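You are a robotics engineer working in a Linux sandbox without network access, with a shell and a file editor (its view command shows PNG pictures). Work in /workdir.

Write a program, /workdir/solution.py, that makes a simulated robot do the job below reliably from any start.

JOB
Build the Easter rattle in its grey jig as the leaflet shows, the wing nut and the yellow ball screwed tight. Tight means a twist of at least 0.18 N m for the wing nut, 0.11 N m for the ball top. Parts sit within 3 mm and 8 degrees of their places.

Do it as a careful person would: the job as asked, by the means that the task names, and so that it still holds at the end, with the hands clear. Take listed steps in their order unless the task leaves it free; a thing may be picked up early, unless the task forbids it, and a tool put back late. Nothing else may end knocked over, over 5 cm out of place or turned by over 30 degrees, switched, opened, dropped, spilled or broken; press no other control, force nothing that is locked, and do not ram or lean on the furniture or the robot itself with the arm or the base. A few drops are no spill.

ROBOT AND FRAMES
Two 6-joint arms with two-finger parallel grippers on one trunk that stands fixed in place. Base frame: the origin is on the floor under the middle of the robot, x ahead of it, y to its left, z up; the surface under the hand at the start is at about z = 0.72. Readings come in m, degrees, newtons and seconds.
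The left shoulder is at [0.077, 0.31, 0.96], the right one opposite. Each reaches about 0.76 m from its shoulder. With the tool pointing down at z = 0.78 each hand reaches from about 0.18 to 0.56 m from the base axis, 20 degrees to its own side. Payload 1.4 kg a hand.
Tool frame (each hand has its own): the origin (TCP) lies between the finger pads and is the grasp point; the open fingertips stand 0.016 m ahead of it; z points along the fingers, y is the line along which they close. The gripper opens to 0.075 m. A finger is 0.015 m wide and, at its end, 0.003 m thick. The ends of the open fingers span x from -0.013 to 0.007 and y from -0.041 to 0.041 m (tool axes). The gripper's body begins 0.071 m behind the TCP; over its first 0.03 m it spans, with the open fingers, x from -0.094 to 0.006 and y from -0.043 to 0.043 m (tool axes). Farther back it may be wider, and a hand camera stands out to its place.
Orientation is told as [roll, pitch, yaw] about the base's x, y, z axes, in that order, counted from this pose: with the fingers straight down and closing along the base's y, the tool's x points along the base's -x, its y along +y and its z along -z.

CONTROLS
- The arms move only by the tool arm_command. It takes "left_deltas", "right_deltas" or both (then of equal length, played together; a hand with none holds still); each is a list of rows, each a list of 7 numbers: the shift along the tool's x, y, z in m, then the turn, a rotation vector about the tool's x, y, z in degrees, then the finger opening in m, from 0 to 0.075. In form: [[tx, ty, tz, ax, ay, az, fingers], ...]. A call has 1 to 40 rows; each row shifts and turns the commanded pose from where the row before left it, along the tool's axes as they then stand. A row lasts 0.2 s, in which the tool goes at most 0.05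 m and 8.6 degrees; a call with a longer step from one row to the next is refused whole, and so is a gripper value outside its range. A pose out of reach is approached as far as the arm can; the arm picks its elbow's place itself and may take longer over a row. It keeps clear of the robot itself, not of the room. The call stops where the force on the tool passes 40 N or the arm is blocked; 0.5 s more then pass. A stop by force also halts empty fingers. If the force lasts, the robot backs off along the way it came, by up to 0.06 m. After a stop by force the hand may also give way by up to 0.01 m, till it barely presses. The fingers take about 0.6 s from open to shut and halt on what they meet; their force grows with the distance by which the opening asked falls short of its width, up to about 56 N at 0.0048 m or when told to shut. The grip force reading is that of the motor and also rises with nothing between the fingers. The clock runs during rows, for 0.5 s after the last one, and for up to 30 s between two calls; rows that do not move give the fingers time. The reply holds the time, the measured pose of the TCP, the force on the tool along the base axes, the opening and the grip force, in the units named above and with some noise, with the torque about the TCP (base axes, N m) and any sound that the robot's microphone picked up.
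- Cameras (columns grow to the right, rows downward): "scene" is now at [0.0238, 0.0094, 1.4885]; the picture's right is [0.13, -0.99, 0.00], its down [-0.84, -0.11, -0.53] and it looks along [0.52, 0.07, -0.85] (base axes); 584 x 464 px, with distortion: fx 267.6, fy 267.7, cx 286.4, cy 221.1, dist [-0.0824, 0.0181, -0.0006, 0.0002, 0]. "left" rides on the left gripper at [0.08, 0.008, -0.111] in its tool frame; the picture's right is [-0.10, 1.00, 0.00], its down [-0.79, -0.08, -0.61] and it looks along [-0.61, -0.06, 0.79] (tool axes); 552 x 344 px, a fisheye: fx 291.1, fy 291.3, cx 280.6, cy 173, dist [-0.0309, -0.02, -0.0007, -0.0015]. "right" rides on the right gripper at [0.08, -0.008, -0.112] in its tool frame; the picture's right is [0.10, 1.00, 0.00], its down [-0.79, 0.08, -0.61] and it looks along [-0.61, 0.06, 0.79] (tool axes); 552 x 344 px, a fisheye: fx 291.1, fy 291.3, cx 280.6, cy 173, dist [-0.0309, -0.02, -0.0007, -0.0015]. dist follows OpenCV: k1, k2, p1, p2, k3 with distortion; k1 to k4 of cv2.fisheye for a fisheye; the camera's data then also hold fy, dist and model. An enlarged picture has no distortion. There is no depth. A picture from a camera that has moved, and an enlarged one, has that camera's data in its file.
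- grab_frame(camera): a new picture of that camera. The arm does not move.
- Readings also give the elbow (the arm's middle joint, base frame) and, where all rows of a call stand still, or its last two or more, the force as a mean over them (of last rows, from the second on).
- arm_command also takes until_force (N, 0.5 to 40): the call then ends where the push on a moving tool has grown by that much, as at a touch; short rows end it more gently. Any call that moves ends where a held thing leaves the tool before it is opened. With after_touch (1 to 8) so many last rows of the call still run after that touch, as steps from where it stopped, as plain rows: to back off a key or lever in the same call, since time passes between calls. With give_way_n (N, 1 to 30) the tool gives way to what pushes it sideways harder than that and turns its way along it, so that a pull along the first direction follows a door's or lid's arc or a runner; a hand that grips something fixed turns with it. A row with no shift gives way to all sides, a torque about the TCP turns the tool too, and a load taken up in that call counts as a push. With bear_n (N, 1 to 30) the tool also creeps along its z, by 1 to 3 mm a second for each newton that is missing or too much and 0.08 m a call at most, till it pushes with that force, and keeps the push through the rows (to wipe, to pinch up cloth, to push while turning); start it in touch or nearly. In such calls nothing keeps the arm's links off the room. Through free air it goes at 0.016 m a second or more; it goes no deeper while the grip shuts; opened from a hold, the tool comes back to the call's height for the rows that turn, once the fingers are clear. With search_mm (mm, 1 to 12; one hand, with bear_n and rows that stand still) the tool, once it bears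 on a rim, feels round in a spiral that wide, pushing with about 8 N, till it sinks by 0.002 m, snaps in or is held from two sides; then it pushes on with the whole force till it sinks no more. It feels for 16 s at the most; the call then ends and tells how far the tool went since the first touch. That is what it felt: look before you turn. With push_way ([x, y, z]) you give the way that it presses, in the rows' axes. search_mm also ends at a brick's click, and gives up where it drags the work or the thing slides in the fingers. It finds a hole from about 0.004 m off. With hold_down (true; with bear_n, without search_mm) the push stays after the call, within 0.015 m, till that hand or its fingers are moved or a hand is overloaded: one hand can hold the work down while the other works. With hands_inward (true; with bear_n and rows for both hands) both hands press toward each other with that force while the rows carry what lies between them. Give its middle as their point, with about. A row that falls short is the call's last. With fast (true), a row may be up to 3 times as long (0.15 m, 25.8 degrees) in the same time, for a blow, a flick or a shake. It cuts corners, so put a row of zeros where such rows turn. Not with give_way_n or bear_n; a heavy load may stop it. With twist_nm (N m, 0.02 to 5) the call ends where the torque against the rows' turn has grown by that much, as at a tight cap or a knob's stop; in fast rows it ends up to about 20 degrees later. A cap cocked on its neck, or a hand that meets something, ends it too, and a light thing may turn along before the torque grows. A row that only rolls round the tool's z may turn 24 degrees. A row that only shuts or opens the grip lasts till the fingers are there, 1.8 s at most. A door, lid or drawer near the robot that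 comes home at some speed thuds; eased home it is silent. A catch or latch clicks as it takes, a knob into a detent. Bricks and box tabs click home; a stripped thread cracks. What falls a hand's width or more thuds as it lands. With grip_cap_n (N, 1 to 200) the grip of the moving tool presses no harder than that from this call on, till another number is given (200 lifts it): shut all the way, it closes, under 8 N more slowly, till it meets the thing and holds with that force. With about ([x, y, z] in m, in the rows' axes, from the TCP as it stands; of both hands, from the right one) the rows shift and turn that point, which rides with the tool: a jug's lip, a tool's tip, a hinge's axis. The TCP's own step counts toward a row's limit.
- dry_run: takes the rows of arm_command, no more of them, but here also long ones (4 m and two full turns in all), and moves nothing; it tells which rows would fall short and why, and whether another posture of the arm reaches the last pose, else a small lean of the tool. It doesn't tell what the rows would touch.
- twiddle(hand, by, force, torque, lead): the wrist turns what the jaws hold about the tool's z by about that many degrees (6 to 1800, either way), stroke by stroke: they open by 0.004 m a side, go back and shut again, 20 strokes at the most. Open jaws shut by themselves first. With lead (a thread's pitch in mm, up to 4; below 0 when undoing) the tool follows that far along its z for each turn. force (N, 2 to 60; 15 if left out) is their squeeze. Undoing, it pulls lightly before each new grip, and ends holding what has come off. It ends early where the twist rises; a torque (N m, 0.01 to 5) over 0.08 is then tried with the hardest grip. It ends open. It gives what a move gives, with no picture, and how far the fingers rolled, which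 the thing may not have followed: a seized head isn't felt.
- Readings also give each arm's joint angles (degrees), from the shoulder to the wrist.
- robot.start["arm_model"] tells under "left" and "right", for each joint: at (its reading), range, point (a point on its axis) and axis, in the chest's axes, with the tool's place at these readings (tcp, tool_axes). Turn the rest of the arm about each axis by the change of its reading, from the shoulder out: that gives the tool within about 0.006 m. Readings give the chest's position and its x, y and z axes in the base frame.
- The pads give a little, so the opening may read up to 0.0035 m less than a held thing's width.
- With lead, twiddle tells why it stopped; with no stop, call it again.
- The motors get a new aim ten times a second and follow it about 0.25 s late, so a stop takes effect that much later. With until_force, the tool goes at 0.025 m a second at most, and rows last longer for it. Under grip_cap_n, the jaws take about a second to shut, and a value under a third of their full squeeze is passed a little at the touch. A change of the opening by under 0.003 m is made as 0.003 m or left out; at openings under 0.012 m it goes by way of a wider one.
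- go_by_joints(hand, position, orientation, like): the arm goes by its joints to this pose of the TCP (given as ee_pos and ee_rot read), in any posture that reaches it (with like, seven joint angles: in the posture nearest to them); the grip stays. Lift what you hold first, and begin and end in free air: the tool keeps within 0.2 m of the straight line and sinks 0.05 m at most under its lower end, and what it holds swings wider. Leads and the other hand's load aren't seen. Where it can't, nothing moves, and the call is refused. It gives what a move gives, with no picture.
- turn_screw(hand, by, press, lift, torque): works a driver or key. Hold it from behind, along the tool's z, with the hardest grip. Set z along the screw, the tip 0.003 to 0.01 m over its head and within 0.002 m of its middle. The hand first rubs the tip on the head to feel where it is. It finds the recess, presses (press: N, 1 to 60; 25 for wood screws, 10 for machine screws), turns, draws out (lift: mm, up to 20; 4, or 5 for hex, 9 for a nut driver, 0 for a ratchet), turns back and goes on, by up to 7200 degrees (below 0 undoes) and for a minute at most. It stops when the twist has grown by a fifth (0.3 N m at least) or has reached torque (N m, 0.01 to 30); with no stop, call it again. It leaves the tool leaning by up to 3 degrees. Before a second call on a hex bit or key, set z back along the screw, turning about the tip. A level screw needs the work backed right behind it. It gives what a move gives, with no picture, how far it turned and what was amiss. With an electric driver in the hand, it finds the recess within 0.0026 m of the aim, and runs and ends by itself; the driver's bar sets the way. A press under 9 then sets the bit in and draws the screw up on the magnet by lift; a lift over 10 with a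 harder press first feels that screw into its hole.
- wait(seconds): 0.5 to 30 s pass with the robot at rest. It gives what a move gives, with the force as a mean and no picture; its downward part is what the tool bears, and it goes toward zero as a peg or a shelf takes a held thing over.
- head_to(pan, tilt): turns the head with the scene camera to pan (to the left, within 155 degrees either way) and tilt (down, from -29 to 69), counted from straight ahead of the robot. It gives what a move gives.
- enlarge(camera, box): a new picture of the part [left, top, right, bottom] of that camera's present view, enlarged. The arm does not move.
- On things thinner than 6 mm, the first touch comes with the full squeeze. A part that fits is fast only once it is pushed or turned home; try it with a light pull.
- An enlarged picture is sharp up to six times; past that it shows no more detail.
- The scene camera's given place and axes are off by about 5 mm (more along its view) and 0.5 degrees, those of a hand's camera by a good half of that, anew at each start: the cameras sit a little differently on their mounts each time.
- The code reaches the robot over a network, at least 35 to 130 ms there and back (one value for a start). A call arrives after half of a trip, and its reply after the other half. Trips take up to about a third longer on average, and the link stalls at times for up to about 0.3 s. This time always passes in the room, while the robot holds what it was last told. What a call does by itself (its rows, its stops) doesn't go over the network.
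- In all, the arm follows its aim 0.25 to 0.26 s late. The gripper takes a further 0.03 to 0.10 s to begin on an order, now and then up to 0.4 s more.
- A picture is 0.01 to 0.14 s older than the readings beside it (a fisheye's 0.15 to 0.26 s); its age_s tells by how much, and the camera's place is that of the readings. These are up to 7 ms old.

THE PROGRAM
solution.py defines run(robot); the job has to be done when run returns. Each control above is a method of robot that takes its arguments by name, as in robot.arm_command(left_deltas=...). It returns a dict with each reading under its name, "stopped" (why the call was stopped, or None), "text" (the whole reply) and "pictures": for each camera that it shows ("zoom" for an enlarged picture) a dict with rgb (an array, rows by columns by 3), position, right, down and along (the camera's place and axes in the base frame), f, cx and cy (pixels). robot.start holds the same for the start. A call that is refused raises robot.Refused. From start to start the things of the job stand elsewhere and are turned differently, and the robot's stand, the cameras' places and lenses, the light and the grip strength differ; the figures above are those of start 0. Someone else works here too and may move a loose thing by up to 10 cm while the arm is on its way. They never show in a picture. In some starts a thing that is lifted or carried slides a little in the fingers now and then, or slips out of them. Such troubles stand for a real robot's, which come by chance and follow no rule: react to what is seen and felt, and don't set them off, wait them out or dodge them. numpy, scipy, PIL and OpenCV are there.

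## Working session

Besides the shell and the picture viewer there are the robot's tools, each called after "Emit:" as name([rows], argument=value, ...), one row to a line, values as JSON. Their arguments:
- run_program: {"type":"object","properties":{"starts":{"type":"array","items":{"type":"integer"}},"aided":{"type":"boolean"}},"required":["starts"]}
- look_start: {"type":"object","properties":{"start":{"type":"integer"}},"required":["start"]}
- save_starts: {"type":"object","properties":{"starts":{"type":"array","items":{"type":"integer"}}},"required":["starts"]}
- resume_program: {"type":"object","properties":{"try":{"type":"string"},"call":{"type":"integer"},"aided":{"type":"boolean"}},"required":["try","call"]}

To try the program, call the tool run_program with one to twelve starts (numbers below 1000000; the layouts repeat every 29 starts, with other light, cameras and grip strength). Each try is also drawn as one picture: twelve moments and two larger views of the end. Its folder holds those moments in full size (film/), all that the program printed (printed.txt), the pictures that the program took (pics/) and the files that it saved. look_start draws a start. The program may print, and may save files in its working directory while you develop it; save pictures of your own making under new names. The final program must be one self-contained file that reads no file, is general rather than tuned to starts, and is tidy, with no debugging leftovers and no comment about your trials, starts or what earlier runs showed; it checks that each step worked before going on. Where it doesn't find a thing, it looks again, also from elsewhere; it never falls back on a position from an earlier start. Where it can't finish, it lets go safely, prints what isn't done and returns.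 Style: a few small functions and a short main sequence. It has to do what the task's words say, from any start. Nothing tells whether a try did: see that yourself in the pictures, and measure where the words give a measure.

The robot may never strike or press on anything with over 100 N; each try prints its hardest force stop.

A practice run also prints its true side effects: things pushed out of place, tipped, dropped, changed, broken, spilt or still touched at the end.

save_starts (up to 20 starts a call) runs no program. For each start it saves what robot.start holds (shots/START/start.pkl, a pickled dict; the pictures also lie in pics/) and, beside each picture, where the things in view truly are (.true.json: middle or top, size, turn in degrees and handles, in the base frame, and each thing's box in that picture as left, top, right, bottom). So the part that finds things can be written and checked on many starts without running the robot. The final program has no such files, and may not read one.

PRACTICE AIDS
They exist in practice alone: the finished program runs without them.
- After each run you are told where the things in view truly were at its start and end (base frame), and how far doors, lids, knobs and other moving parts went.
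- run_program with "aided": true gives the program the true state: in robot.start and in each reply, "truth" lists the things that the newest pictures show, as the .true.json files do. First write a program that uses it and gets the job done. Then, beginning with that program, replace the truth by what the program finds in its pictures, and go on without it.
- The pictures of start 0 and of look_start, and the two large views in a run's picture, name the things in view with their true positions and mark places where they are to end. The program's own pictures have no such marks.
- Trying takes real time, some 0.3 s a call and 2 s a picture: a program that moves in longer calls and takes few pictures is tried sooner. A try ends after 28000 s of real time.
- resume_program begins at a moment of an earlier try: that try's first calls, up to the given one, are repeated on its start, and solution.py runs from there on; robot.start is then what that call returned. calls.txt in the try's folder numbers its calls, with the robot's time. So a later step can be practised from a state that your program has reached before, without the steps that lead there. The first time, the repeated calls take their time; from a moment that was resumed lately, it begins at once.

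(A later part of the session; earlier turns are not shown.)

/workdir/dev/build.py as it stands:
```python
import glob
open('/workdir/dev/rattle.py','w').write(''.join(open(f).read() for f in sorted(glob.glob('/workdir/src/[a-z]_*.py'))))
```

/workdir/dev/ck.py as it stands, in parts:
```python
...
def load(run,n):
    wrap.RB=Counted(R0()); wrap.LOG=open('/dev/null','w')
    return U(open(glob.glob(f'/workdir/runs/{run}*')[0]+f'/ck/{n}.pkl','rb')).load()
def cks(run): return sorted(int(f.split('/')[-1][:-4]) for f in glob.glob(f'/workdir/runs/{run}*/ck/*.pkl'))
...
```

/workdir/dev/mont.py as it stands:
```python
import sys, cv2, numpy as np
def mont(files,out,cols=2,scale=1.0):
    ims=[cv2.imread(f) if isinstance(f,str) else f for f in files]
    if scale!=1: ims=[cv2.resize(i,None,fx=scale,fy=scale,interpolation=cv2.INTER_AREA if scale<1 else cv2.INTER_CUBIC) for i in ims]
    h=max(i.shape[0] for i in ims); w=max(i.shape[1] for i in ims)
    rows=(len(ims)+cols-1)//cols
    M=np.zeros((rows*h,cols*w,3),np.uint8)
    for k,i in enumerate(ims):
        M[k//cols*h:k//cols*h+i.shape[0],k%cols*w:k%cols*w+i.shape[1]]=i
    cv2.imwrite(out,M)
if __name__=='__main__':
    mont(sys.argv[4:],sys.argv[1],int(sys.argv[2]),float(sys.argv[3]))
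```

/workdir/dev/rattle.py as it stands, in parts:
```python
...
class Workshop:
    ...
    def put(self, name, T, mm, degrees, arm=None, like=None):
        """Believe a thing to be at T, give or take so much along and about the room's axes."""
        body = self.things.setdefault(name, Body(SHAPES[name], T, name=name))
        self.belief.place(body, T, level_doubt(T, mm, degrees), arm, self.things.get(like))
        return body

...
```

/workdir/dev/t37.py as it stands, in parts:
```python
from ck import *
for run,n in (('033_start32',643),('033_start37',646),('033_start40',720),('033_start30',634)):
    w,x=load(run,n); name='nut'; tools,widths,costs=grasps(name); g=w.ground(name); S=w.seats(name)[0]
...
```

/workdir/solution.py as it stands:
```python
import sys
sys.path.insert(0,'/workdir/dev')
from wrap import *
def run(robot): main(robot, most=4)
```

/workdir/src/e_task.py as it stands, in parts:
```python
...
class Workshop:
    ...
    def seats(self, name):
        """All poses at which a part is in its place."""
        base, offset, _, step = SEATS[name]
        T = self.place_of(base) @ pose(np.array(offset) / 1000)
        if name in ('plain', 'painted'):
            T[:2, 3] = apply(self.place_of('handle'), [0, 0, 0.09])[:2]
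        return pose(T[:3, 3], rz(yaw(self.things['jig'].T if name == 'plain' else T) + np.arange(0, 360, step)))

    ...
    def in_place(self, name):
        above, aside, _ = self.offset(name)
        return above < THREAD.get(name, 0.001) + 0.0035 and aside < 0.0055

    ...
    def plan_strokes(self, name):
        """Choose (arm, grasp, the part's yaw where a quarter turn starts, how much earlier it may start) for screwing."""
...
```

```bash
cd /workdir/dev; export PYTHONPATH=.:$PYTHONPATH OMP_NUM_THREADS=1 OPENBLAS_NUM_THREADS=1; python build.py; cat ../src/e_task.py
```

```text
# ---------------------------------------------------------------- the table

ORDER = ('handle', 'plain', 'cog', 'block', 'reed', 'painted', 'nut', 'ball')
SEATS = dict(  # what a part sits on, where (mm), from how high it is threaded on (mm), and its step of symmetry
    handle=('jig', (0, 0, 8.3), 38, 90), plain=('handle', (0, 0, 72), 54, 360), cog=('handle', (0, 0, 80.4), 45, 90),
    block=('plain', (0, 0, 8), 47, 360), reed=('block', (80.1, 0, 0), 26, 180), painted=('block', (0, 0, 25.5), 21, 360),
    nut=('plain', (164, 0, 41.5), 13, 15), ball=('handle', (0, 0, 114.4), 12, 15))
BESIDE = dict(handle=['jig'], plain=['jig', 'handle'], cog=['plain', 'handle'], block=['plain'], reed=['plain', 'block', 'cog'],
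              painted=['plain', 'block', 'cog', 'handle'], nut=['block', 'painted', 'plain'], ball=['cog', 'painted', 'handle'])
ON_REST = dict(painted=0.014, plain=0.007)  # about how high the cheeks lie at first
UNEVEN = dict(plain=(3, 2), painted=(0.7, 0.2), nut=(0.5, 6))  # how far a part may be from lying flat: mm, degrees
IN_RACK = dict(handle=pose([-0.06, 0.02, 0.006]), reed=pose([0.035, 0.03, 0.021]))
DETOUR = dict(handle=12, reed=9, nut=4)  # the cost from which on a part goes by way of the table; else 6
HANDOVER = 7  # the cost of passing a part from hand to hand
TIGHT = dict(nut=0.25, ball=0.19)  # N m: well over the 0.18 and 0.11 that count as tight
THREAD = dict(nut=0.006, ball=0.004)  # how far above its seat a part meets its thread
PITCH = 0.001
LOOK_ALIKE = dict(cog=45, painted=180)  # turned by so many degrees, a part looks the same but for its holes
MOST_STEPS, MOST_MISHAPS = 60, 8
MOST_LEAD = np.array([0.004, 0.004, 0, 0.025, 0.025, 0.025])  # of the aim over a part's place, in m and radians


def around(points, margin):
    """The corners of boxes round points."""
    return (np.reshape(points, (-1, 1, 3)) + margin * np.array(list(itertools.product((-1, 1), repeat=3)))).reshape(-1, 3)


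def helix(radius, height):
    """Points that circle down from a height and end in the middle."""
    share = np.linspace(1, 0, 30)[:, None]
    return np.c_[np.tile(circle(radius, n=10), (3, 1)) * np.minimum(4 * share, 1), height * share]


def is_flat(part):
    """Whether a part lies so flat that the fingertips have to touch what it lies on."""
    return part.name in ('nut', 'reed') and abs(part.T[2, 2]) < 0.9


def drifts(body, handled):
    """How far a body moves between two looks as a rule; and, for the part being handled, by a slip or a push."""
    if body.name in ('jig', 'fingers'):
        return [0]
    roll = doubt(0, (0, 0, 14 * (body.name == 'nut')))
    if body.arm:
        pivot = adjoint(inv(body.local @ body.middle) @ pose(PAD))
        return [doubt(0.05, 0.2), pivot @ doubt((4, 0.5, 4), (2, 7, 2)) @ pivot.T + roll][:1 + handled]
    tilt = 0.2 * (body.name in ('handle', *TIGHT))
    return [level_doubt(body.T, (0.3, 0.3, 0), (tilt, tilt, 0.03 / body.shape.length)),
            level_doubt(body.T, (6, 6, 2), (2, 2, 6)) + roll][:1 + handled]


class Workshop:
    """The robot with what it knows of the table."""

    def __init__(self, robot):
        self.robot, self.belief = robot, Belief()
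        self.arms = {side: Arm(robot, name, self.belief) for name, side in SIDES.items()}
        self.head = Body(None, camera_pose(robot.start['pictures']['scene']))
        self.head.lens = robot.start['pictures']['scene']
        self.belief.enrol(self.head, doubt((5, 5, 8), 0.5))
        self.pan = robot.start['head pan, tilt'][0]
        self.things, self.done, self.tried = {}, [], {name: [] for name in ORDER}

    def put(self, name, T, mm, degrees, arm=None, like=None):
        """Believe a thing to be at T, give or take so much along and about the room's axes."""
        body = self.things.setdefault(name, Body(SHAPES[name], T, name=name))
        self.belief.place(body, T, level_doubt(T, mm, degrees), arm, self.things.get(like))
        return body

    def ground(self, *without, fitted=()):
        """The table without some things, and with the parts that are going to be fitted."""
        frame = self.things['jig'].T if 'jig' in self.things else pose([0.6, 0, TABLE], rz(self.pan - 90))
        bodies = [b for b in self.things.values() if b.name not in without and not b.arm]
        return Ground(frame, bodies + [Body(SHAPES[n], self.place_of(n)) for n in fitted])

    def park(self):
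        for arm in self.arms.values():
            arm.park(self.pan, self.ground())

    def head_view(self, area, columns, rows):
        """The head camera's view of a rectangle on the table, from several enlarged pictures."""
        steps = np.array([(area[3] - area[2]) / columns, (area[1] - area[2]) / rows])
        tiles = [area[2] + (oblong(0, 1, 0, 1) + at) @ steps for at in np.ndindex(columns, rows)]
        return View([enlarged(self.robot, 'scene', self.head, around(tile, 0.015)) for tile in tiles], self.head)

    def guesses(self, view, name, area):
        """The poses that a thing's colour suggests: (likelihood, pose, what it lies on, mask of its colour)."""
        shape, ground, long = SHAPES[name], self.ground(), SHAPES[name].size > 0.1
        for k, attitude in enumerate(ATTITUDES.get(name, [UPRIGHT])):
            if k < 2:
                mask = coloured(view, 'plain' if name == 'painted' and k else name, area, self.things.values())
            turns = rz(np.arange(0, 360, 6 if long else 15)) @ attitude
            for T in candidates(view, name, turns, TABLE + ON_REST.get(name, 0), mask)[:4 if k else 6]:
                if not self.tried.get(name):
                    yield 0.65 if k else 1, T, 'table', mask
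                    continue
                beds = [ground.bed(view, shape, T, lift, tip * long) for lift, tip in ((0, 0), (0, 0.2), (0.04, 0.2), (0.12, 0))]
                for T in {tuple(T[2].round(3)): T for T in beds}.values():
                    flat = abs(T[2] - resting(shape, attitude, np.zeros(2))[2]).max() < 0.001
                    yield 0.85 if k else 1, T, 'table' if flat else 'things', mask
        if name in IN_RACK and 'rack' in self.things:
            for R in rz([0, 180]):
                yield 1 if self.tried[name] else 3, self.things['rack'].T @ pose(R=R) @ IN_RACK[name], 'rack', mask

    def search(self, view, name, area):
        """Look for a thing all over an area. Tells whether it was found; the more attempts at it, the surer it must be."""
        shape, fits = SHAPES[name], [(0,)]
        for likelihood, T, bed, mask in self.guesses(view, name, area):
            aside, height, tilt = dict(table=(3, *UNEVEN.get(name, (0, 0))), things=(3, 3, 3), rack=(0.8, 0.3, 1.2))[bed]
            S = level_doubt(T, (aside, aside, height), (tilt, tilt, 1 + 0.3 / shape.size))
            S += doubt((10, 1, 1), (12, 4, 1)) if name == 'plain' else doubt(0.5, 0.1)
            edges, d, _ = locate(view, Body(shape, T), S, self.things.values())
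            body = Body(shape, T).moved(d)
            score = likelihood * max(coverage(view, body, mask), 0) ** 0.5 * max(edges, 0) ** 2
            fits.append((score, [body.T], (2 * aside, 2 * aside, height), (tilt, tilt, 2), bed))
        score, *best = max(fits, key=lambda fit: fit[0])
        trace('search', name, score / 10, best[0][0][2, :3] if score else '')
        return score > min(0.12 + 0.02 * len(self.tried.get(name, ())), 0.24) and self.try_poses(view, name, *best)

    def try_poses(self, view, name, poses, mm, degrees, like=None):
        """Look for a thing near some poses. Tells whether it was found."""
        known = [body for body in self.things.values() if body.name != name]
        match = lambda T: locate(view, Body(SHAPES[name], T), level_doubt(T, mm, degrees) + doubt(0.3, 0.3), known)[0]
        body = self.put(name, max(poses, key=match) if len(poses) > 1 else poses[0], mm, degrees, like=like)
        return self.belief.measure(view, body, known) or not self.things.pop(name)

    def search_rest(self, view):
        """The painted cheek lies on one half of the rest, and the cheeks hide most of it."""
        cheek = self.things['painted'].centre
        ways = [resting(SHAPES['rest'], rz(yaw(cheek)), apply(cheek, [0, y, 0])) for y in (-0.045, 0.045)]
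        self.try_poses(view, 'rest', ways, (2, 2, 0), (0, 0, 1), 'painted')

    def survey(self):
        """Find the jig and everything that lies loose, with the arms out of the way."""
        self.park()
        if 'jig' not in self.things:
            area = apply(pose([0.55, 0, TABLE], rz(self.pan - 90)), np.c_[oblong(-0.35, 0.35, -0.2, 0.2), np.zeros(4)])
            if not self.search(self.head_view(area, 2, 1), 'jig', area):
                raise Trouble('the jig was not found')
        area = apply(self.things['jig'].T, WORK_AREA)
        view = self.head_view(area, 4, 2)
        self.check_jig(view)
        self.check_table(view)
        tossed = 'plain' not in self.things and not self.tried['plain']
        for name in ('painted', 'block', 'ball', 'rack', 'plain', 'rest', 'cog', 'handle', 'reed', 'nut'):
            if name not in self.things:
                self.search(view, name, area)
            if name == 'plain' and 'painted' in self.things and 'rest' not in self.things:
                self.search_rest(view)
        if tossed and 'plain' in self.things:
            T = self.ground('plain').bed(view, SHAPES['plain'], self.things['plain'].T, 0, 0)
            self.try_poses(view, 'plain', [T], (6, 6, 3), 2)
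        return view

    def viewpoint(self, patches, weights):
        """Choose (arm, tool pose, which patches show) for a hand camera to see most of the table's weighted patches."""
        count, ground, options = 3000, self.ground(), []
        targets = patches[RANDOM.choice(len(patches), count, p=weights / weights.sum())]
        R = rz(RANDOM.uniform(0, 360, count)) @ rx(RANDOM.uniform(130, 180, count)) @ rz(RANDOM.uniform(0, 360, count))
        cameras = pose(targets + R @ [0, 0.06, -0.29], R)
        for side, arm in self.arms.items():
            tools = cameras @ inv(arm.camera.local)
            for k in np.flatnonzero((strain(side, tools) < 5) & (ground.room(tools, arm.riders(), 2) > 0.03))[:100]:
                x, y, z = apply(inv(cameras[k]), patches).T
                shows = (abs(x) < 0.55 * z) & (y > -0.55 * z) & (y < 0.05 * z) & (z < 0.42)
                shows[shows] = ~hidden(cameras[k, :3, 3], patches[shows], self.things.values())
                options.append((weights @ shows, arm, tools[k], shows))
        return max(options, key=lambda option: option[0])[1:] if options else None

    def scout(self, name, near=None):
        """Look for a part with the hands' cameras: near a place, or else first where the head does not see."""
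        jig = self.things['jig'].T
        patches = apply(jig, np.mgrid[-0.4:0.5:0.02, -0.22:0.16:0.02, :1].reshape(3, -1).T)
        patches = patches[~hidden(jig[:3, 3] + [0, 0, 10], patches, self.things.values())]
        if near is None:
            weights = 1 + 20. * hidden(self.head.T[:3, 3], patches, self.things.values())
        else:
            weights = np.exp(-norm(patches - near, axis=1) / 0.03)
        for _ in range(8 if near is None else 1):
            choice = name not in self.things and self.viewpoint(patches, weights)
            if not choice:
                break
            arm, tool, shows = choice
            self.arms[-arm.side].park(self.pan, self.ground())
            arm.opening = 0.075
            arm.travel(tool, self.ground())
            view = self.look_round(arm)
            if shows.any():
                self.search(view, name, around(patches[shows], 0.015))
            weights[shows] *= 0.01

    def check_jig(self, view):
        """See how far the rattle is built, and whether the part in work sits on it."""
        self.belief.measure(view, self.things['jig'], self.things.values())
        seen = [self.belief.measure(view, self.on_seat(name), self.things.values()) for name in self.done]
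        while seen and seen.pop() is False:
            del self.things[self.done.pop()]
        for name in filter(self.tried.get, ORDER[len(self.done):][:1]):
            if name not in self.things or self.offset(name)[1] < 0.02:
                rise = THREAD.get(name, 0) / 2
                self.try_poses(view, name, up(rise) @ self.seats(name)[:12], (1, 1, 700 * rise), (0, 0, 3), 'jig')

    def check_table(self, view):
        """Forget the loose things that do not show where they should."""
        for name, body in list(self.things.items()):
            others = [b for b in self.things.values() if b is not body]
            if name not in ('jig', *self.done) and len(outline(view, body, others)[0]) > 0.5 * len(outline(view, body, [])[0]):
                if not self.belief.measure(view, body, others, [level_doubt(body.T, (2, 2, 0), (0, 0, 1))]):
                    trace('lost', name)
                    del self.things[name]

    def measure(self, view, names, bodies, handled):
        """Measure things in a picture. Tells for each whether it shows; None if it is hidden."""
        named = {body.name: body for body in bodies}
        return {n: self.belief.measure(view, named[n], bodies, drifts(named[n], n == handled)) for n in dict.fromkeys(names)}

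    def check_holes(self, view, part, bodies):
        """Believe a part to be turned to its look-alike, if a near view fits that better."""
        twin, others = part.moved(np.radians([0] * 5 + [LOOK_ALIKE[part.name]])), [b for b in bodies if b is not part]
        now, turned = (locate(view, body, doubt(0.3, 0.3), others)[0] for body in (part, twin))
        if turned > now + 0.025 and not part.arm:
            self.put(part.name, twin.T, 0.5, 0.5, like=part.name)

    def look(self, arm, name, beside=(), with_head=False):
        """Measure a part and things beside it with the hand's camera, and with the head's too if asked.

        Tells whether the part may be where it is believed to be.
        """
        part, bodies = self.things[name], [*self.things.values(), arm.jaws]
        view, edge_on = arm.view(around(apply(part.T, part.shape.corners), 0.015)), part.arm and name == 'reed'
        seen = [self.measure(view, [name, *beside] if part.arm else [*beside, name], bodies, None if edge_on else name)[name]]
        if name in LOOK_ALIKE and 'fingers' in beside:
            self.check_holes(view, part, bodies)
        if with_head or edge_on:
            view = View([enlarged(self.robot, 'scene', self.head, around(part.centre[:3, 3], 0.09))], self.head)
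            handled = name if edge_on or not seen[0] else None
            seen.append(self.measure(view, ['jig', *beside, name], bodies + arm.blinds, handled)[name])
        return any(seen) or False not in seen

    def look_round(self, arm, handled=None):
        """A wide look, to learn the arm's errors from what shows best."""
        view = arm.view(apply(arm.camera.T, around([0, 0, 0.2], 0.08)))
        jig, built = self.things['jig'], [self.things[n] for n in self.done]
< truncated lines 246-333 >
...rt, jig, self.ground(name, fitted=earlier), fetch, deliver)
            ways.append((*way, functools.partial(self.set_down, spot=spot)))
        if cheapest(ways)[0] > 2 * HANDOVER and due and not part.arm and part.shape.size > 0.1:
            lay = np.where(sure & (tools[:, 2, 2] < -0.85), own + HANDOVER, np.inf)
            *way, spot, second = best_handover(name, jig, fetch, {s: np.minimum(deliver[s], lay) for s in deliver})
            ways.append((*way, functools.partial(self.hand_over, spot=spot, k=second)))
        return cheapest(ways)[1:]

    def opening(self, name, tool, width):
        """How wide the jaws can open round a part of that width (mm)."""
        extra = 12 if self.ground(name).admits(tool[None], np.array([width]), 12)[0] else 7
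        return min(width + extra, 75) / 1000

    def pick(self, arm, name, k):
        """Take a part by a grasp. Tells whether it did; it does not where a near look speaks against the grasp."""
        part, grasp, width = self.things[name], grasps(name)[0][k], grasps(name)[1][k]
        self.tried[name].append(k)
        self.arms[-arm.side].park(self.pan, self.ground())
        arm.opening = min(width / 1000 + 0.024, 0.075)
        arm.travel(arm.above(up(0.04) @ part.T @ grasp, np.array([[0, 0, -0.08]])), self.ground())
        self.look_round(arm, name)
        for height in (0.035, 0.015, 0.001):
            tool, leeway = part.T @ grasp, up(0.005 if is_flat(part) else 0.002)
            room = self.ground(name).room(leeway @ tool, *hand_points(width + 6))
            if room < 0 or slack(arm.side, tool) < 0 or norm(tool - arm.tool) > 0.7:
                return False
            arm.opening = self.opening(name, leeway @ tool, width)
            arm.go(up(height) @ tool, max(height / 2, 0.005))
            if height > 0.01 and not self.look(arm, name, ['fingers']):
                return self.seek(name)
        arm.settle(tool)
        if is_flat(part):
            arm.send([up(lowest(part.T, part.shape) - lowest(arm.tool, fingers(width)) - 0.002) @ arm.aim])
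        opening, makeshift = arm.opening, grasps(name)[2][k] >= MAKESHIFT
        arm.set_jaws(0)
        if arm.width < 0.001 or abs(arm.width * 1000 - width) > 5 and not makeshift:
            arm.relax()
            arm.set_jaws(opening)
            return self.seek(name)
        arm.source, arm.grasp, arm.held = part.T, k, self.put(name, part.T, 1.2, 1.5, arm, name)
        arm.go(up(0.035) @ arm.tool, 0.006)
        if not makeshift:
            self.watch(arm)
        SAVE(self, 'picked')
        return True

    def seek(self, name):
        """Look for a part that is not where it was."""
        self.scout(name, self.things.pop(name).centre[:3, 3])

    def watch(self, arm, beside=()):
        if arm.width < 0.001 or not self.look(arm, arm.held.name, beside, bool(beside)):
            raise Trouble(f'the {arm.held.name} does not show in the hand')

    def balance(self, arm):
        """Press the reed on the table and grip it anew, till nothing pushes it sideways and it stands on its edge."""
        arm.follow([up(-0.004) @ arm.tool])
        for opening in (0.007, 0, 0.007, 0):
            arm.set_jaws(opening)

    def release(self, arm):
        part, arm.held = arm.held, None
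        self.put(part.name, part.T, 1.2, 1.5, like=part.name)
        arm.set_jaws(self.opening(part.name, up(0.002) @ arm.tool, round(arm.width * 1000) + 1))
        arm.go(up(0.03) @ arm.tool, 0.008)

    def set_down(self, arm, spot):
        """Set the held part down on the table."""
        part = arm.held
        goal = lambda height: up(height) @ spot @ inv(part.local)
        arm.travel(goal(0.025), self.ground())
        self.look_round(arm)
        arm.go(goal(0.01))
        seen = self.look(arm, part.name, with_head=True)
        arm.go(goal(0.001), 0.004)
        arm.settle(goal(0), 0.002)
        if part.name == 'reed':
            self.balance(arm)
        else:
            arm.relax()
        self.release(arm)
        R, tilt = (rz(yaw(part.T)), 0) if spot[2, 2] > 0.5 else (spot[:3, :3], 3)
        self.put(part.name, resting(part.shape, R, part.centre[:3, 3]), (2.5, 2.5, 0), (tilt, tilt, 3), like='jig')
        if not seen:
            self.seek(part.name)

    def thread_on(self, arm, seat):
        """Lower the held part to its seat, looking and correcting on the way; where it catches, wiggle it."""
        part, name = arm.held, arm.held.name
        entry, floor = SEATS[name][2] / 1000, THREAD.get(name, 0)
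        seat = seat @ grasps(name)[0][arm.grasp] @ part.local
        goal = lambda height: up(height) @ self.nearest_seat(name, seat) @ inv(part.local)
        arm.travel(arm.above(goal(entry), arm.riders()), self.ground())
        self.look_round(arm)
        arm.go(goal(entry + 0.012))
        self.watch(arm, BESIDE[name])
        height, lead, waited = entry + 0.006, np.zeros(6), 0
        arm.go(goal(height), 0.005)
        for _ in range(60):
            self.watch(arm, BESIDE[name])
            _, aside, error = self.offset(name)
            above, path = -error[2], np.zeros((1, 3))
            caught = above > height + 0.0055
            trace('thread', name, above, aside, height, waited, -error, lead, TRUTH(name))
            if self.in_place(name) and (caught or above < floor + 0.001):
                return
            if aside > 0.025:
                break
            error[3:] -= error[3:].clip(-0.001 / part.shape.size, 0.001 / part.shape.size)
            lead[:2] *= 0.7 if height < entry else 1
            lead = (lead + 0.6 * error).clip(-MOST_LEAD, MOST_LEAD)
            if caught and waited >= 5:
                height, lead, waited = min(above + 0.008, entry + 0.006), 0 * lead, 0
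            elif caught:
                height, waited = max(height - 0.001, above - 0.01), waited + 1
                path = helix(0.002 + 0.0007 * waited, above - height + 0.001)
            elif aside < 0.001 or waited >= 3 or height < entry:
                height, waited = min(height - 0.002, above - 0.004), 0
            else:
                waited += 1
            middle = pose(part.centre[:3, 3])
            arm.follow(pose(path) @ middle @ untwist(lead) @ inv(middle) @ goal(height))
        raise Trouble(f'the {name} does not go into its place')

    def hand_over(self, giver, spot, k):
        """Hold a part out for the other hand, which takes it by a grasp."""
        part, taker = giver.held, self.arms[-giver.side]
        grasp, width, _ = (column[k] for column in grasps(part.name))
        giver.travel(spot @ inv(part.local), self.ground())
        taker.opening = min(width / 1000 + 0.024, 0.075)
        taker.travel(part.T @ grasp @ up(-STAND_OFF), self.ground())
        self.look_round(taker)
        for back in (0.04, 0.025):
            taker.go(part.T @ grasp @ up(-back), 0.01)
            self.look(taker, part.name, ['fingers'])
        taker.go(part.T @ grasp, 0.005)
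        taker.settle(part.T @ grasp)
        taker.set_jaws(0)
        if abs(taker.width * 1000 - width) < min(4, width - 1):
            self.put(part.name, part.T, 2, 2.5, taker, part.name)
            taker.held, taker.grasp, taker.source, giver.held = part, k, giver.source, None
        free = taker if giver.held else giver
        free.set_jaws(free.width + 0.02)
        free.go(free.tool @ up(-STAND_OFF), 0.01)
        free.park(self.pan, self.ground())
        if giver.held:
            raise Trouble(f'the {part.name} was not handed over')
        self.unload(taker, True)

    def fit(self, arm, seat):
        name = arm.held.name
        self.thread_on(arm, seat)
        arm.relax()
        self.release(arm)
        self.inspect(arm, name)

    def unload(self, arm, due):
        """Put what an arm holds in its place, on a free spot, or else back where it was."""
        finish = self.plan(arm.held.name, due)[2] or functools.partial(self.set_down, spot=arm.source)
        finish(arm)

    # ------------------------------------------------------------ screwing

    def plan_strokes(self, name):
        """Choose (arm, grasp, the part's yaw where a quarter turn starts, how much earlier it may start) for screwing."""
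        tools, widths, costs = grasps(name)
        among = (widths > 20) & (costs < 1) & (tools[:, 2, 2] < -0.5) & (tools[:, 2] @ np.r_[PAD, 1] < 0.0115)
        ground, options = self.ground(name), []
        for side, seat, spare in itertools.product(self.arms, self.seats(name), (30, 8)):
            cost = grasp_costs(side, name, [seat, up(0.03) @ seat, *seat @ pose(R=rz([spare, -30, -60, -97]))], ground, among)
            options.append((cost.min() - spare / 6, self.arms[side], tools[cost.argmin()], yaw(seat), spare))
        cost, *best = cheapest(options)
        if not np.isfinite(cost):
            raise Trouble(f'no grasp turns the {name}')
        return best

    def inspect(self, arm, name):
        """Measure a part that is on the jig. Gives its height above its seat."""
        if not self.look(arm, name, BESIDE[name], True):
            raise Trouble(f'the {name} does not show in its place')
        trace('inspect', name, *self.offset(name), TRUTH(name))
        return -self.offset(name)[2][2]

    def on_stud(self, name, height, angle, degrees=8):
        T = pose(self.seats(name)[0][:3, 3] + [0, 0, np.clip(height, 0, THREAD[name] + 0.0005)], rz(angle))
        self.put(name, T, (0.5, 0.5, 0.6), (1, 1, degrees), like=SEATS[name][0])

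    def stroke(self, arm, name, turn, bit, torques):
        """Turn the gripped part clockwise, bit by bit, by about so many degrees.

        Gives how far it went and whether it is tight. The median of the torques felt so far is the joints' friction.
        """
        axis, grip = pose(self.things[name].T[:3, 3]), arm.tool
        at = lambda angle: up(-0.0035) @ axis @ pose(R=rz(-angle)) @ inv(axis) @ grip
        angle, width, felt, slipping = 0, arm.width, 0.1 * (bit < 10), False
        while felt < TIGHT[name] and not slipping and angle < turn + (8 if felt > 0.06 else -1):
            step = np.interp(felt, [0.05, 0.07, TIGHT[name]], [min(bit, abs(turn - angle) + 1), 2.5, 0.9])
            arm.follow([at(a) for a in np.linspace(angle, angle + step, int(step / 8) + 2)[1:]])
            torques.append(arm.torque)
            slipping = felt > 0.12 and arm.width < width - 0.001
            angle, felt = angle + step, arm.torque - np.median(torques)
            if felt > TIGHT[name] - 0.03:
                felt = arm.mean_torque() - np.median(torques)
            trace('  piece', round(angle), round(-yaw(arm.tool @ inv(grip))), felt / 10, TRUTH(name)) if felt > 0.06 else 0
        return -yaw(arm.tool @ inv(grip)), felt >= TIGHT[name] and not slipping

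    def screw(self, name):
        """Turn a part on its stud, stroke by stroke, until it is tight. The nut is gripped by its wing tips or its hub."""
        part = self.things[name]
        arm, grasp, start, spare = self.plan_strokes(name)
        tool = lambda angle: pose(part.T[:3, 3], rz(angle)) @ up(-0.0025) @ grasp
        self.arms[-arm.side].park(self.pan, self.ground())
        self.on_stud(name, -self.offset(name)[2][2], yaw(part.T))
        arm.opening, torques, left = 0.05, [0.04] * 3, THREAD[name]
        arm.travel(arm.above(tool(start), arm.riders()), self.ground())
        self.look_round(arm)
        arm.go(up(0.02) @ tool(start))
        self.on_stud(name, self.inspect(arm, name), yaw(part.T))
        arm.go(tool(start))
        for _ in range(60):
            height = self.inspect(arm, name)
            grips = yaw(part.T) + np.array([0, 98 - spare])
            angle = start + spare - min((start + spare - grips) % 180) if name == 'nut' else start
            SAVE(self, 'stroke', side=arm.side)
            arm.go(tool(angle))
            arm.settle(tool(angle), 0.002)
            arm.set_jaws(0)
            bit = 2 if min(torques[-3:]) > np.median(torques) + 0.07 else 6 if min(left, height) < 0.002 else 30
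            turned, tight = self.stroke(arm, name, angle - start + 90, bit, torques) if arm.width > 0.009 else (0, 0)
            left = min(left, height) - turned / 360 * PITCH
            self.on_stud(name, height - turned / 360 * PITCH, yaw(part.T) - turned, 8 if turned else 40)
            arm.set_jaws(0.05)
            if tight:
                return arm.go(up(0.03) @ arm.tool, 0.008)
            arm.follow([tool(a) for a in np.linspace(angle - turned, start, 13)])
        raise Trouble(f'the {name} does not get tight')

    # ------------------------------------------------------------ the job

    def step(self):
        """Do the next thing that brings the rattle on."""
        name = ORDER[len(self.done)]
        if name not in self.things:
            self.survey()
            for missing in ORDER:
                self.scout(missing)
        if name not in self.things:
            raise Trouble(f'the {name} was not found')
        if self.in_place(name):
            if name in TIGHT:
                self.screw(name)
            self.on_seat(name)
            return self.done.append(name)
        for part in itertools.chain(self.hemmed_in(), [name], self.in_the_way(name)):
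            side, k, finish = self.plan(part, part == name)
            if finish:
                return self.pick(self.arms[side], part, k) and finish(self.arms[side])
        raise Trouble(f'no grasp reaches the {name}')

    def recover(self):
        """Empty the hands and look at the table anew."""
        for arm in self.arms.values():
            if arm.held and arm.width > 0.001:
                self.unload(arm, False)
            elif arm.held:
                del self.things[arm.held.name]
                arm.held = None
            elif arm.opening == 0:
                arm.set_jaws(arm.width + 0.012)
        self.survey()

    def let_go(self):
        """Open the hands and take them clear of the work."""
        for arm in self.arms.values():
            with contextlib.suppress(Trouble, self.robot.Refused):
                arm.set_jaws(max(arm.opening, arm.width + 0.012 * (arm.opening == 0)))
                arm.park(self.pan, self.ground())


def run(robot):
    shop, mishaps, troubled = Workshop(robot), 0, False
    for _ in range(MOST_STEPS):
        try:
            if troubled or len(shop.done) == len(ORDER):
                troubled = False
                shop.recover()
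            if len(shop.done) == len(ORDER) or mishaps >= MOST_MISHAPS:
                break
            shop.step()
            SAVE(shop, 'step')
        except (Trouble, robot.Refused) as trouble:
            print('Trouble:', trouble)
            trace('== TROUBLE', trouble)
            troubled, mishaps = True, mishaps + 1
    shop.let_go()
    print('Not done: ' + ', '.join(ORDER[len(shop.done):]) if len(shop.done) < len(ORDER) else 'The rattle is built.')


def SAVE(*a, **k):
    pass


def trace(*a):
    pass


def TRUTH(name):
    pass


def NOTE(*a):
    pass
```

```bash
cd /workdir/dev; cat wrap.py final.py ck.py t10.py
```

```text
"""dev wrapper: logging, overlays, checkpoints"""
import pickle,time,os,sys,traceback
import numpy as np,cv2
import rattle as r, dbg
from rattle import *
np.set_printoptions(precision=1,suppress=True,linewidth=220)
LOG=None
class Counted:
    def __init__(s,robot,n=0): s._r=robot; s.n=n; s.start=robot.start; s.Refused=robot.Refused; s.truth={}; s.t=0
    def __getattr__(s,k):
        f=getattr(s._r,k)
        def g(**a):
            s.n+=1; x=f(**a); s.t=x.get('time_s',s.t)
            for t in (x.get('truth') or []): s.truth[t['name']]=t
            s.last=x; return x
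        return g
RB=None
def log(*a):
    global LOG
    if LOG is None: LOG=open('log.txt','a',buffering=1)
    print(f'[{RB.n} {RB.t:.0f}s]',*a,file=LOG)
def md(d): return np.r_[d[:3]*1000,np.degrees(d[3:])]
def trace(tag,*a): log(tag,*[md(x) if isinstance(x,np.ndarray) and x.shape==(6,) else round(x*1000,1) if isinstance(x,float) else x for x in a])
def trace2(tag,*a):
    trace(tag,*a)
    if 'TROUBLE' in tag: save(W,'trouble')
r.trace=trace2
TN=dict(nut='wing nut',ball='ball top',handle='rattle handle',plain='plain cheek',cog='cog wheel',block='slotted end block',reed='wooden reed',painted='painted cheek')
def TRUTH(n):
    t=RB.truth.get(TN[n]); return f"true {t['centre']} {t['yaw']} {t['tilt']}" if t else ''
r.TRUTH=TRUTH
SC=[];DATA=[]
import atexit
def dump(): pickle.dump(DATA,open('data.pkl','wb'))
def NOTE(body,fits,best,seen):
    s,d,_=fits[best]
    if s: SC.append(f"{body.name}{'' if seen else '!'}{'*' if best else ''} {s:.2f}{f'({fits[0][0]:.2f})' if best else ''} {norm(d[:3])*1000:.1f}/{np.degrees(norm(d[3:])):.1f}")
r.NOTE=NOTE
_view=Arm.view
def view(self,points):
    v=_view(self,points); r._view=v
    os.makedirs('lk',exist_ok=True)
    with open(f'lk/{RB.n}.pkl','wb') as f: P(f).dump((W,self.side,cv2.imencode('.jpg',v.rgb,[1,96])[1].tobytes(),v.f,v.c))
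    return v
Arm.view=view
_look=Workshop.measure
def look(self,v,names,bodies,handled):
    if not v.camera.arm: keep(0,v)
    SC.clear(); x=_look(self,v,names,bodies,handled)
    os.makedirs('ov',exist_ok=True)
    cv2.imwrite(f'ov/{RB.n:04d}.jpg',dbg.draw(v,[b for b in bodies if b.name]),[1,90])
    log('  look' if v.camera.arm else '  lookH',f'f{v.f:.0f}','; '.join(SC)); return x
def keep(side,v):
    os.makedirs('lk',exist_ok=True)
    with open(f'lk/{RB.n}.pkl','wb') as f: P(f).dump((W,side,cv2.imencode('.jpg',v.rgb,[1,96])[1].tobytes(),v.f,v.c))
_hv=Workshop.head_view
def head_view(self,*a):
    v=_hv(self,*a); keep(0,v); return v
Workshop.head_view=head_view
Workshop.measure=look
_send=Arm.send
def send(self,aims,*a,**k):
    try: _send(self,aims,*a,**k)
    finally: logsend(self,aims)
def logsend(self,aims,k={}):
    n=self.name; R=self.reply; x=R['stopped'] or ' '.join(l[-110:] for l in R['text'].split('\n') if ': ' not in l[:28] and 'joints allow' not in l)
    lead=np.r_[(self.aim-self.read)[:3,3]*1000,np.degrees(rotvec(self.aim[:3,:3]@self.read[:3,:3].T))]
    log('  ',n[0],len(aims),'at',self.tool[:3,3]*1000,'lead',lead,'F',np.array(R[n+'_ft_force']),'M',np.array(R[n+'_wrist_torque'])*100,f"w{self.width*1000:.1f} g{R[n+'_grip_force']:.0f}",x or '',{k:v for k,v in k.items() if k!='rest'} or '',R.get('sound') or '')
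    DATA.append((RB.n,self.side,self.aim,self.read,R[n+'_ft_force'],R[n+'_wrist_torque'],bool(self.held)))
Arm.send=send
for nm in ('scout','plan','pick','set_down','thread_on','screw','recover'):
    def mk(nm,f):
        def g(self,*a,**k):
            log('==',nm,*[x if isinstance(x,(str,int,np.integer)) else getattr(x,'name','') for x in a]); return f(self,*a,**k)
        return g
    if hasattr(Workshop,nm): setattr(Workshop,nm,mk(nm,getattr(Workshop,nm)))
_lr=Workshop.look_round
def look_round(self,arm,*a):
    SC.clear(); x=_lr(self,arm,*a); v=r._view; os.makedirs('ov',exist_ok=True)
    cv2.imwrite(f'ov/{RB.n:04d}.jpg',dbg.draw(v,[*self.things.values(),arm.jaws]),[1,90])
    log('  round','; '.join(SC)); return x
Workshop.look_round=look_round
class P(pickle.Pickler):
    def persistent_id(s,o):
        if o is RB: return 'robot'
        if isinstance(o,np.ndarray) and o.dtype==np.uint8 and o.ndim==3: return o.shape
        if isinstance(o,Shape):
            for k,v in SHAPES.items():
                if v is o: return k
class U(pickle.Unpickler):
    def persistent_load(s,k): return RB if k=='robot' else np.zeros(k,np.uint8) if isinstance(k,tuple) else SHAPES[k]
def save(w,tag='',**extra):
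    os.makedirs('ck',exist_ok=True)
    with open(f'ck/{RB.n}.pkl','wb') as f: P(f).dump((w,extra))
    log('CHECKPOINT',RB.n,tag)
def begin(robot,ck=None):
    global RB,W
    RB=Counted(robot,ck[1] if ck else 0)
    W,x=U(open(f'/workdir/runs/{ck[0]}/ck/{ck[1]}.pkl','rb')).load() if ck else (Workshop(RB),{})
    return W,x
r.SAVE=save

_sv=Workshop.survey
def survey(self):
    log('== survey'); SC.clear(); v=_sv(self); os.makedirs('ov',exist_ok=True)
    cv2.imwrite(f'ov/{RB.n:04d}.jpg',dbg.draw(v,list(self.things.values())),[1,90])
    log('  look head','; '.join(SC),'missing',set(SHAPES)-set(self.things)); return v
Workshop.survey=survey
def main(robot,ck=None,most=8,steps=60,hook=None):
    w,x=begin(robot,ck); t0=time.time(); cls=r.Workshop
    def first(robot): r.Workshop=cls; return w
    r.MOST_MISHAPS,r.MOST_STEPS=most,steps
    try:
        if hook: hook(w,x)
        r.Workshop=first; r.run(RB)
    except Exception: log(traceback.format_exc()); print(traceback.format_exc()[-300:])
    print(f'real {time.time()-t0:.0f}s cpu {time.process_time():.0f}s'); dump()
"""rattle.py without the development hooks -> solution.py"""
import re,sys
s=open('/workdir/dev/rattle.py').read()
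s=s[:s.index('\n\ndef SAVE(')]
s=''.join(l for l in s.splitlines(True) if not re.match(r'\s*(SAVE|trace|NOTE)\(',l))
a="            self.try_poses(view, 'plain', [T], (6, 6, 3), 2)\n        return view\n"; assert a in s
s=s.replace(a,a.replace("        return view\n",""))
assert not re.search(r'SAVE|trace|TRUTH|NOTE',s)
open(sys.argv[1] if len(sys.argv)>1 else '/workdir/solution.py','w').write(s); compile(s,'x','exec')
import wrap,glob,sys,pickle
from wrap import *
class R0: start=None; Refused=Exception
def load(run,n):
    wrap.RB=Counted(R0()); wrap.LOG=open('/dev/null','w')
    return U(open(glob.glob(f'/workdir/runs/{run}*')[0]+f'/ck/{n}.pkl','rb')).load()
def cks(run): return sorted(int(f.split('/')[-1][:-4]) for f in glob.glob(f'/workdir/runs/{run}*/ck/*.pkl'))
if __name__=='__main__':
  for run in sys.argv[1:]:
    for n in cks(run):
        w,x=load(run,n)
        for a in w.arms.values():
            if abs(a.read[1,3])<0.45: print(n,a.name[0],'tool-read',np.r_[(a.tool-a.read)[:3,3]*1000,np.degrees(rotvec(a.tool[:3,:3]@a.read[:3,:3].T))],'off',np.degrees(a.errors[:6]),'give',np.degrees(a.errors[7:11]),'base',a.errors[12:15]*1000,round(np.degrees(a.errors[15]),1),'cam',md(twist(inv(a.mount)@a.camera.local)),'jig',w.things['jig'].T[:3,3]*1000)
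def lk(run,n):
    """state before look n, the arm, and the view"""
    wrap.RB=Counted(R0()); wrap.LOG=open('/dev/null','w')
    w,side,jpg,f,c=U(open(glob.glob(f'/workdir/runs/{run}*')[0]+f'/lk/{n}.pkl','rb')).load()
    a=w.arms[side]; return w,a,View([dict(rgb=cv2.imdecode(np.frombuffer(jpg,np.uint8),1),f=f,cx=c[0],cy=c[1])],a.camera)
import time,pickle,sys
from rattle import *
import rattle as r, data
from t9 import Fake
np.set_printoptions(precision=2,suppress=True,linewidth=200)
F=pickle.load(open('/tmp/found2.pkl','rb'))
def world(n):
    rb=Fake(n); w=Workshop(rb)
    for k,T in F[n].items(): w.put(k,T,1,1)
    tr=data.truth(n)
    if 'nut' not in w.things: w.put('nut',data.true_pose('nut',tr['nut']),1,1)
    b=w.things['plain']; b.local[:3,3]+=np.array(tr['plain']['centre'])-b.centre[:3,3]
    return w
def desc(side,T):
    return f"lean {np.degrees(np.arccos(-T[2,2])):.0f} xz {T[2,0]:.1f} sl {slack(side,T):.0f}"
def oldplan(w,name,due=True):
    s,k,f=w.plan(name,due)
    if not f: return [],False
    K=f.keywords
    if 'k' not in K: return [(s,k,K.get('seat',K.get('spot')))],'seat' in K
    arm=w.arms[-s]; T=w.things[name].T; arm.held=w.put(name,K['spot'],1,1,arm); arm.grasp=K['k']
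    legs,seat=oldplan(w,name); arm.held=None; w.put(name,T,1,1)
    return ([(s,k,K['spot'])]+legs,seat) if legs else ([],False)
def play(w,verbose=True):
    hops=0
    for _ in range(20):
        if len(w.done)==8: return hops
        t0=time.time(); nxt=ORDER[len(w.done)]
        for name in [*w.hemmed_in(),nxt]:
            p=oldplan(w,name,name==nxt)
            if p[0]: break
        if not p[0]: print('  ',name,'TROUBLE'); w.put(name,w.seats(name)[0],1,1); w.done.append(name); hops+=100; continue
        legs,seat=p; s_,k,T=legs[0]; arm=w.arms[s_]
        if len(legs)>1: print('   HANDOVER',name)
        G=grasps(name)[0][k]; P=w.things[name].T
        worst=min(slack(arm.side,P@G),slack(arm.side,T@G))
        if verbose and (not seat or worst<6 or verbose>1 or name in ('reed','nut')): print(f'   {name:8s}{arm.name:6s}',(apply(G,PAD)*1000).round(0),grasps(name)[1][k],'| pick',desc(arm.side,P@G),'| put',desc(arm.side,T@G),'SEAT' if seat else (inv(w.things['jig'].T)@T)[:2,3],'' if name==nxt else 'EARLY',f'{time.time()-t0:.1f}s')
        w.put(name,legs[-1][2],1,1)
        if seat: w.done.append(name)
        else: hops+=1
    print('   LOOP',nxt); return 1000
if __name__=='__main__':
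  for n in (map(int,sys.argv[1:]) if len(sys.argv)>1 else data.LAY):
    w=world(n); print('layout',n,w.things['jig'].T[:2,3]); play(w)
```

```bash
cd /workdir/dev; sed -n 240,336p ../src/e_task.py
```

```text
        return any(seen) or False not in seen

    def look_round(self, arm, handled=None):
        """A wide look, to learn the arm's errors from what shows best."""
        view = arm.view(apply(arm.camera.T, around([0, 0, 0.2], 0.08)))
        jig, built = self.things['jig'], [self.things[n] for n in self.done]
        bodies = [Body(PALM, arm.tool), *self.things.values(), arm.jaws]
        showing = {b: len(outline(view, b, [o for o in bodies if o is not b])[0]) for b in bodies[1:]}
        showing[jig] += sum(showing.pop(b) for b in built)
        for body in sorted(showing, key=lambda b: (not b.arm, -showing[b])):
            if body is jig and showing[jig] > 100 and not self.belief.measure(view, jig, bodies, fixed=built):
                arm.distrust(20)
                self.belief.measure(view, jig, bodies, fixed=built)
            elif body is not jig and showing[body] > 40:
                self.belief.measure(view, body, bodies, drifts(body, body.name == handled))
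        return view

    def place_of(self, name):
        """Where the jig or a part of the rattle is, or is going to be."""
        return self.things[name].T if name in ('jig', *self.done) else self.seats(name)[0]

    def seats(self, name):
        """All poses at which a part is in its place."""
        base, offset, _, step = SEATS[name]
        T = self.place_of(base) @ pose(np.array(offset) / 1000)
        if name in ('plain', 'painted'):
            T[:2, 3] = apply(self.place_of('handle'), [0, 0, 0.09])[:2]
        return pose(T[:3, 3], rz(yaw(self.things['jig'].T if name == 'plain' else T) + np.arange(0, 360, step)))

    def nearest_seat(self, name, T):
        return min(self.seats(name), key=lambda seat: norm(seat[:3, :3] - T[:3, :3]))

    def offset(self, name):
        """How far a part is above and beside its seat at worst, and the shift and turn that take it there."""
        T, corners = self.things[name].T, SHAPES[name].corners
        seat = self.nearest_seat(name, T)
        if name in TIGHT:
            seat[:3, :3], corners = rz(yaw(T)), corners[corners[:, 2] < 0.001]
        off = apply(seat, corners) - apply(T, corners)
        return -off[:, 2].min(), norm(off[:, :2], axis=1).max(), np.r_[off.mean(0), rotvec(seat[:3, :3] @ T[:3, :3].T)]

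    def in_place(self, name):
        above, aside, _ = self.offset(name)
        return above < THREAD.get(name, 0.001) + 0.0035 and aside < 0.0055

    def on_seat(self, name):
        """Believe a part to lie level at the height of its seat."""
        T, shape = self.things[name].T, SHAPES[name]
        seat = self.nearest_seat(name, T)
        if self.offset(name)[1] < 0.0035:
            seat = resting(shape, rz(yaw(T)), apply(T, shape.middle), seat[2, 3])
        return self.put(name, seat, (0.8, 0.8, 0.1), (0.1, 0.1, 0.07 / shape.length), like='jig')

    # ------------------------------------------------------------ moving parts

    def fetching(self, name, ground):
        """For each arm, the cost of each grasp for lifting a part from where it lies; those tried before cost more."""
        part, (tools, _, costs) = self.things[name], grasps(name)
        if part.arm:
            return {part.arm.side: np.where(np.arange(len(costs)) == part.arm.grasp, 0, np.inf)}
        T = up(0.002 * is_flat(part)) @ part.T
        costs = costs + sum(np.exp(-4 * norm(tools - tools[k], axis=(1, 2)) ** 2) for k in self.tried[name][1:])
        return {side: costs + grasp_costs(side, name, [T, up(0.04) @ T], ground) for side in self.arms}

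    def hemmed_in(self):
        """Later parts that the growing rattle would put out of reach."""
        for k, name in enumerate(ORDER):
            if k > len(self.done) and name in self.things:
                now, then = (np.concatenate(list(self.fetching(name, ground).values()))
                             for ground in (self.ground(name), self.ground(*ORDER[:k + 1], fitted=ORDER[:k])))
                if then.min() > MAKESHIFT and np.exp(-then).sum() < np.exp(-now).sum() / 2:
                    yield name

    def in_the_way(self, name):
        """Later parts without which there would be a way for a part."""
        for other in filter(self.things.get, ORDER[len(self.done) + 1:]):
            body = self.things.pop(other)
            finish, self.things[other] = self.plan(name, True)[2], body
            if finish:
                yield other

    def plan(self, name, due):
        """Choose (side, grasp, what the arm does with the part): fit it if it is due, set it down or hand it over."""
        part, earlier, (tools, _, own), jig = self.things[name], ORDER[:ORDER.index(name)], grasps(name), self.things['jig'].T
        fetch, seats, entry = self.fetching(name, self.ground(name)), self.seats(name), up(SEATS[name][2] / 1000 + 0.006)
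        ground, sure = self.ground(name, *earlier, fitted=earlier), own < MAKESHIFT
        at_seat = {s: np.array([grasp_costs(s, name, [G, entry @ G], ground, sure) for G in seats]) for s in self.arms}
        deliver, ways = {s: own + at_seat[s].min(0) for s in self.arms}, [(np.inf, 0, 0, None)]
        for side in fetch if due else ():
            cost = fetch[side] + at_seat[side]
            n, k = np.unravel_index(cost.argmin(), cost.shape)
            ways.append((cost[n, k], side, k, functools.partial(self.fit, seat=seats[n])))
        if cheapest(ways)[0] > DETOUR.get(name, 6):
            *way, spot = best_stopover(part, jig, self.ground(name, fitted=earlier), fetch, deliver)
            ways.append((*way, functools.partial(self.set_down, spot=spot)))
        if cheapest(ways)[0] > 2 * HANDOVER and due and not part.arm and part.shape.size > 0.1:
            lay = np.where(sure & (tools[:, 2, 2] < -0.85), own + HANDOVER, np.inf)
```

```bash
cd /workdir/dev; export PYTHONPATH=.:$PYTHONPATH OMP_NUM_THREADS=1 OPENBLAS_NUM_THREADS=1; cat t9.py; ls /tmp/found2.pkl; cat > t41.py <<'E'
from ck import *
for run in ('033_start32','033_start37','033_start29'):
    for n in cks(run)[::-1]:
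        w,x=load(run,n)
        if len(w.done)==6 and w.in_place('nut'):
            for nm in ('nut',):
                a,g,s,sp=w.plan_strokes(nm); print(run,n,nm,a.name,g[:3,2],s,sp)
            w.done.append('nut'); w.put('ball',w.seats('ball')[0],1,1)
            a,g,s,sp=w.plan_strokes('ball'); print(run,n,'ball',a.name,g[:3,2],s,sp)
            break
E
python t41.py
```

```text
import time,pickle,sys
from rattle import *
import rattle as r, data, dbg
from mont import mont
np.set_printoptions(precision=3,suppress=True,linewidth=200)
class Fake:
    def __init__(s,n): s.start=pickle.load(open(f'/workdir/shots/{n}/start.pkl','rb')); s.S=data.shots(n)
def world(n):
    rb=Fake(n); w=Workshop(rb); w.park=lambda:None; w.head_view=lambda *a:View(rb.S[1:4],w.head); w.head.local=camera_pose(rb.S[1])
    w.scores={}
    def tr(tag,name,*a):
        if tag=='search': w.scores[name]=(round(a[0]*10,2),*([np.round(a[1],1)] if name in ('nut','ball','cog','block','handle','reed') and a[0] and abs(a[1][2 if name!='nut' else 1])<0.99 else []))
    r.trace=tr; v=w.survey(); return w,v
if __name__=='__main__':
  ims=[];out={}
  for n in data.LAY:
    t0=time.time(); w,v=world(n); tr=data.truth(n); print(n,f'{time.time()-t0:.1f}s',' '.join(k+':'+' '.join(map(str,x)) for k,x in w.scores.items()))
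    ks=[k for k in tr if k in w.things]; E=np.array([w.things[k].centre[:3,3]-tr[k]['centre'] for k in ks])*1000; E-=np.median(E,0)*[1,1,0]
    print('   ',' '.join(f"{k}{e.round().astype(int)}y{(np.degrees(np.arctan2(*w.things[k].T[1::-1,0]))-tr[k]['yaw']+180)%360-180:.0f}" for k,e in zip(ks,E) if k=='plain' or abs(e).max()>2.5),'tilt',round(np.degrees(np.arccos(w.things['plain'].T[2,2]))) if 'plain' in w.things else None,tr['plain']['tilt'],'missing',set(SHAPES)-set(w.things))
    ims.append(dbg.draw(v,list(w.things.values()))); out[n]={k:b.T for k,b in w.things.items()}
  pickle.dump(out,open('/tmp/found2.pkl','wb')); mont(ims,'/tmp/a.png',2,0.55)
/tmp/found2.pkl
033_start32 670 nut left [-0.   0.6 -0.8] -74.56580714993041 8
033_start32 670 ball left [-0.1  0.6 -0.8] -90.96863531653528 30
033_start37 673 nut left [-0.   0.6 -0.8] -75.09991721249725 8
033_start37 673 ball left [ 0.1  0.5 -0.9] -46.68168241322316 30
033_start29 1205 nut right [-0.   0.5 -0.9] -29.758643117478382 30
033_start29 1205 ball left [-0.1 -0.3 -0.9] 120.2637416199407 30
```

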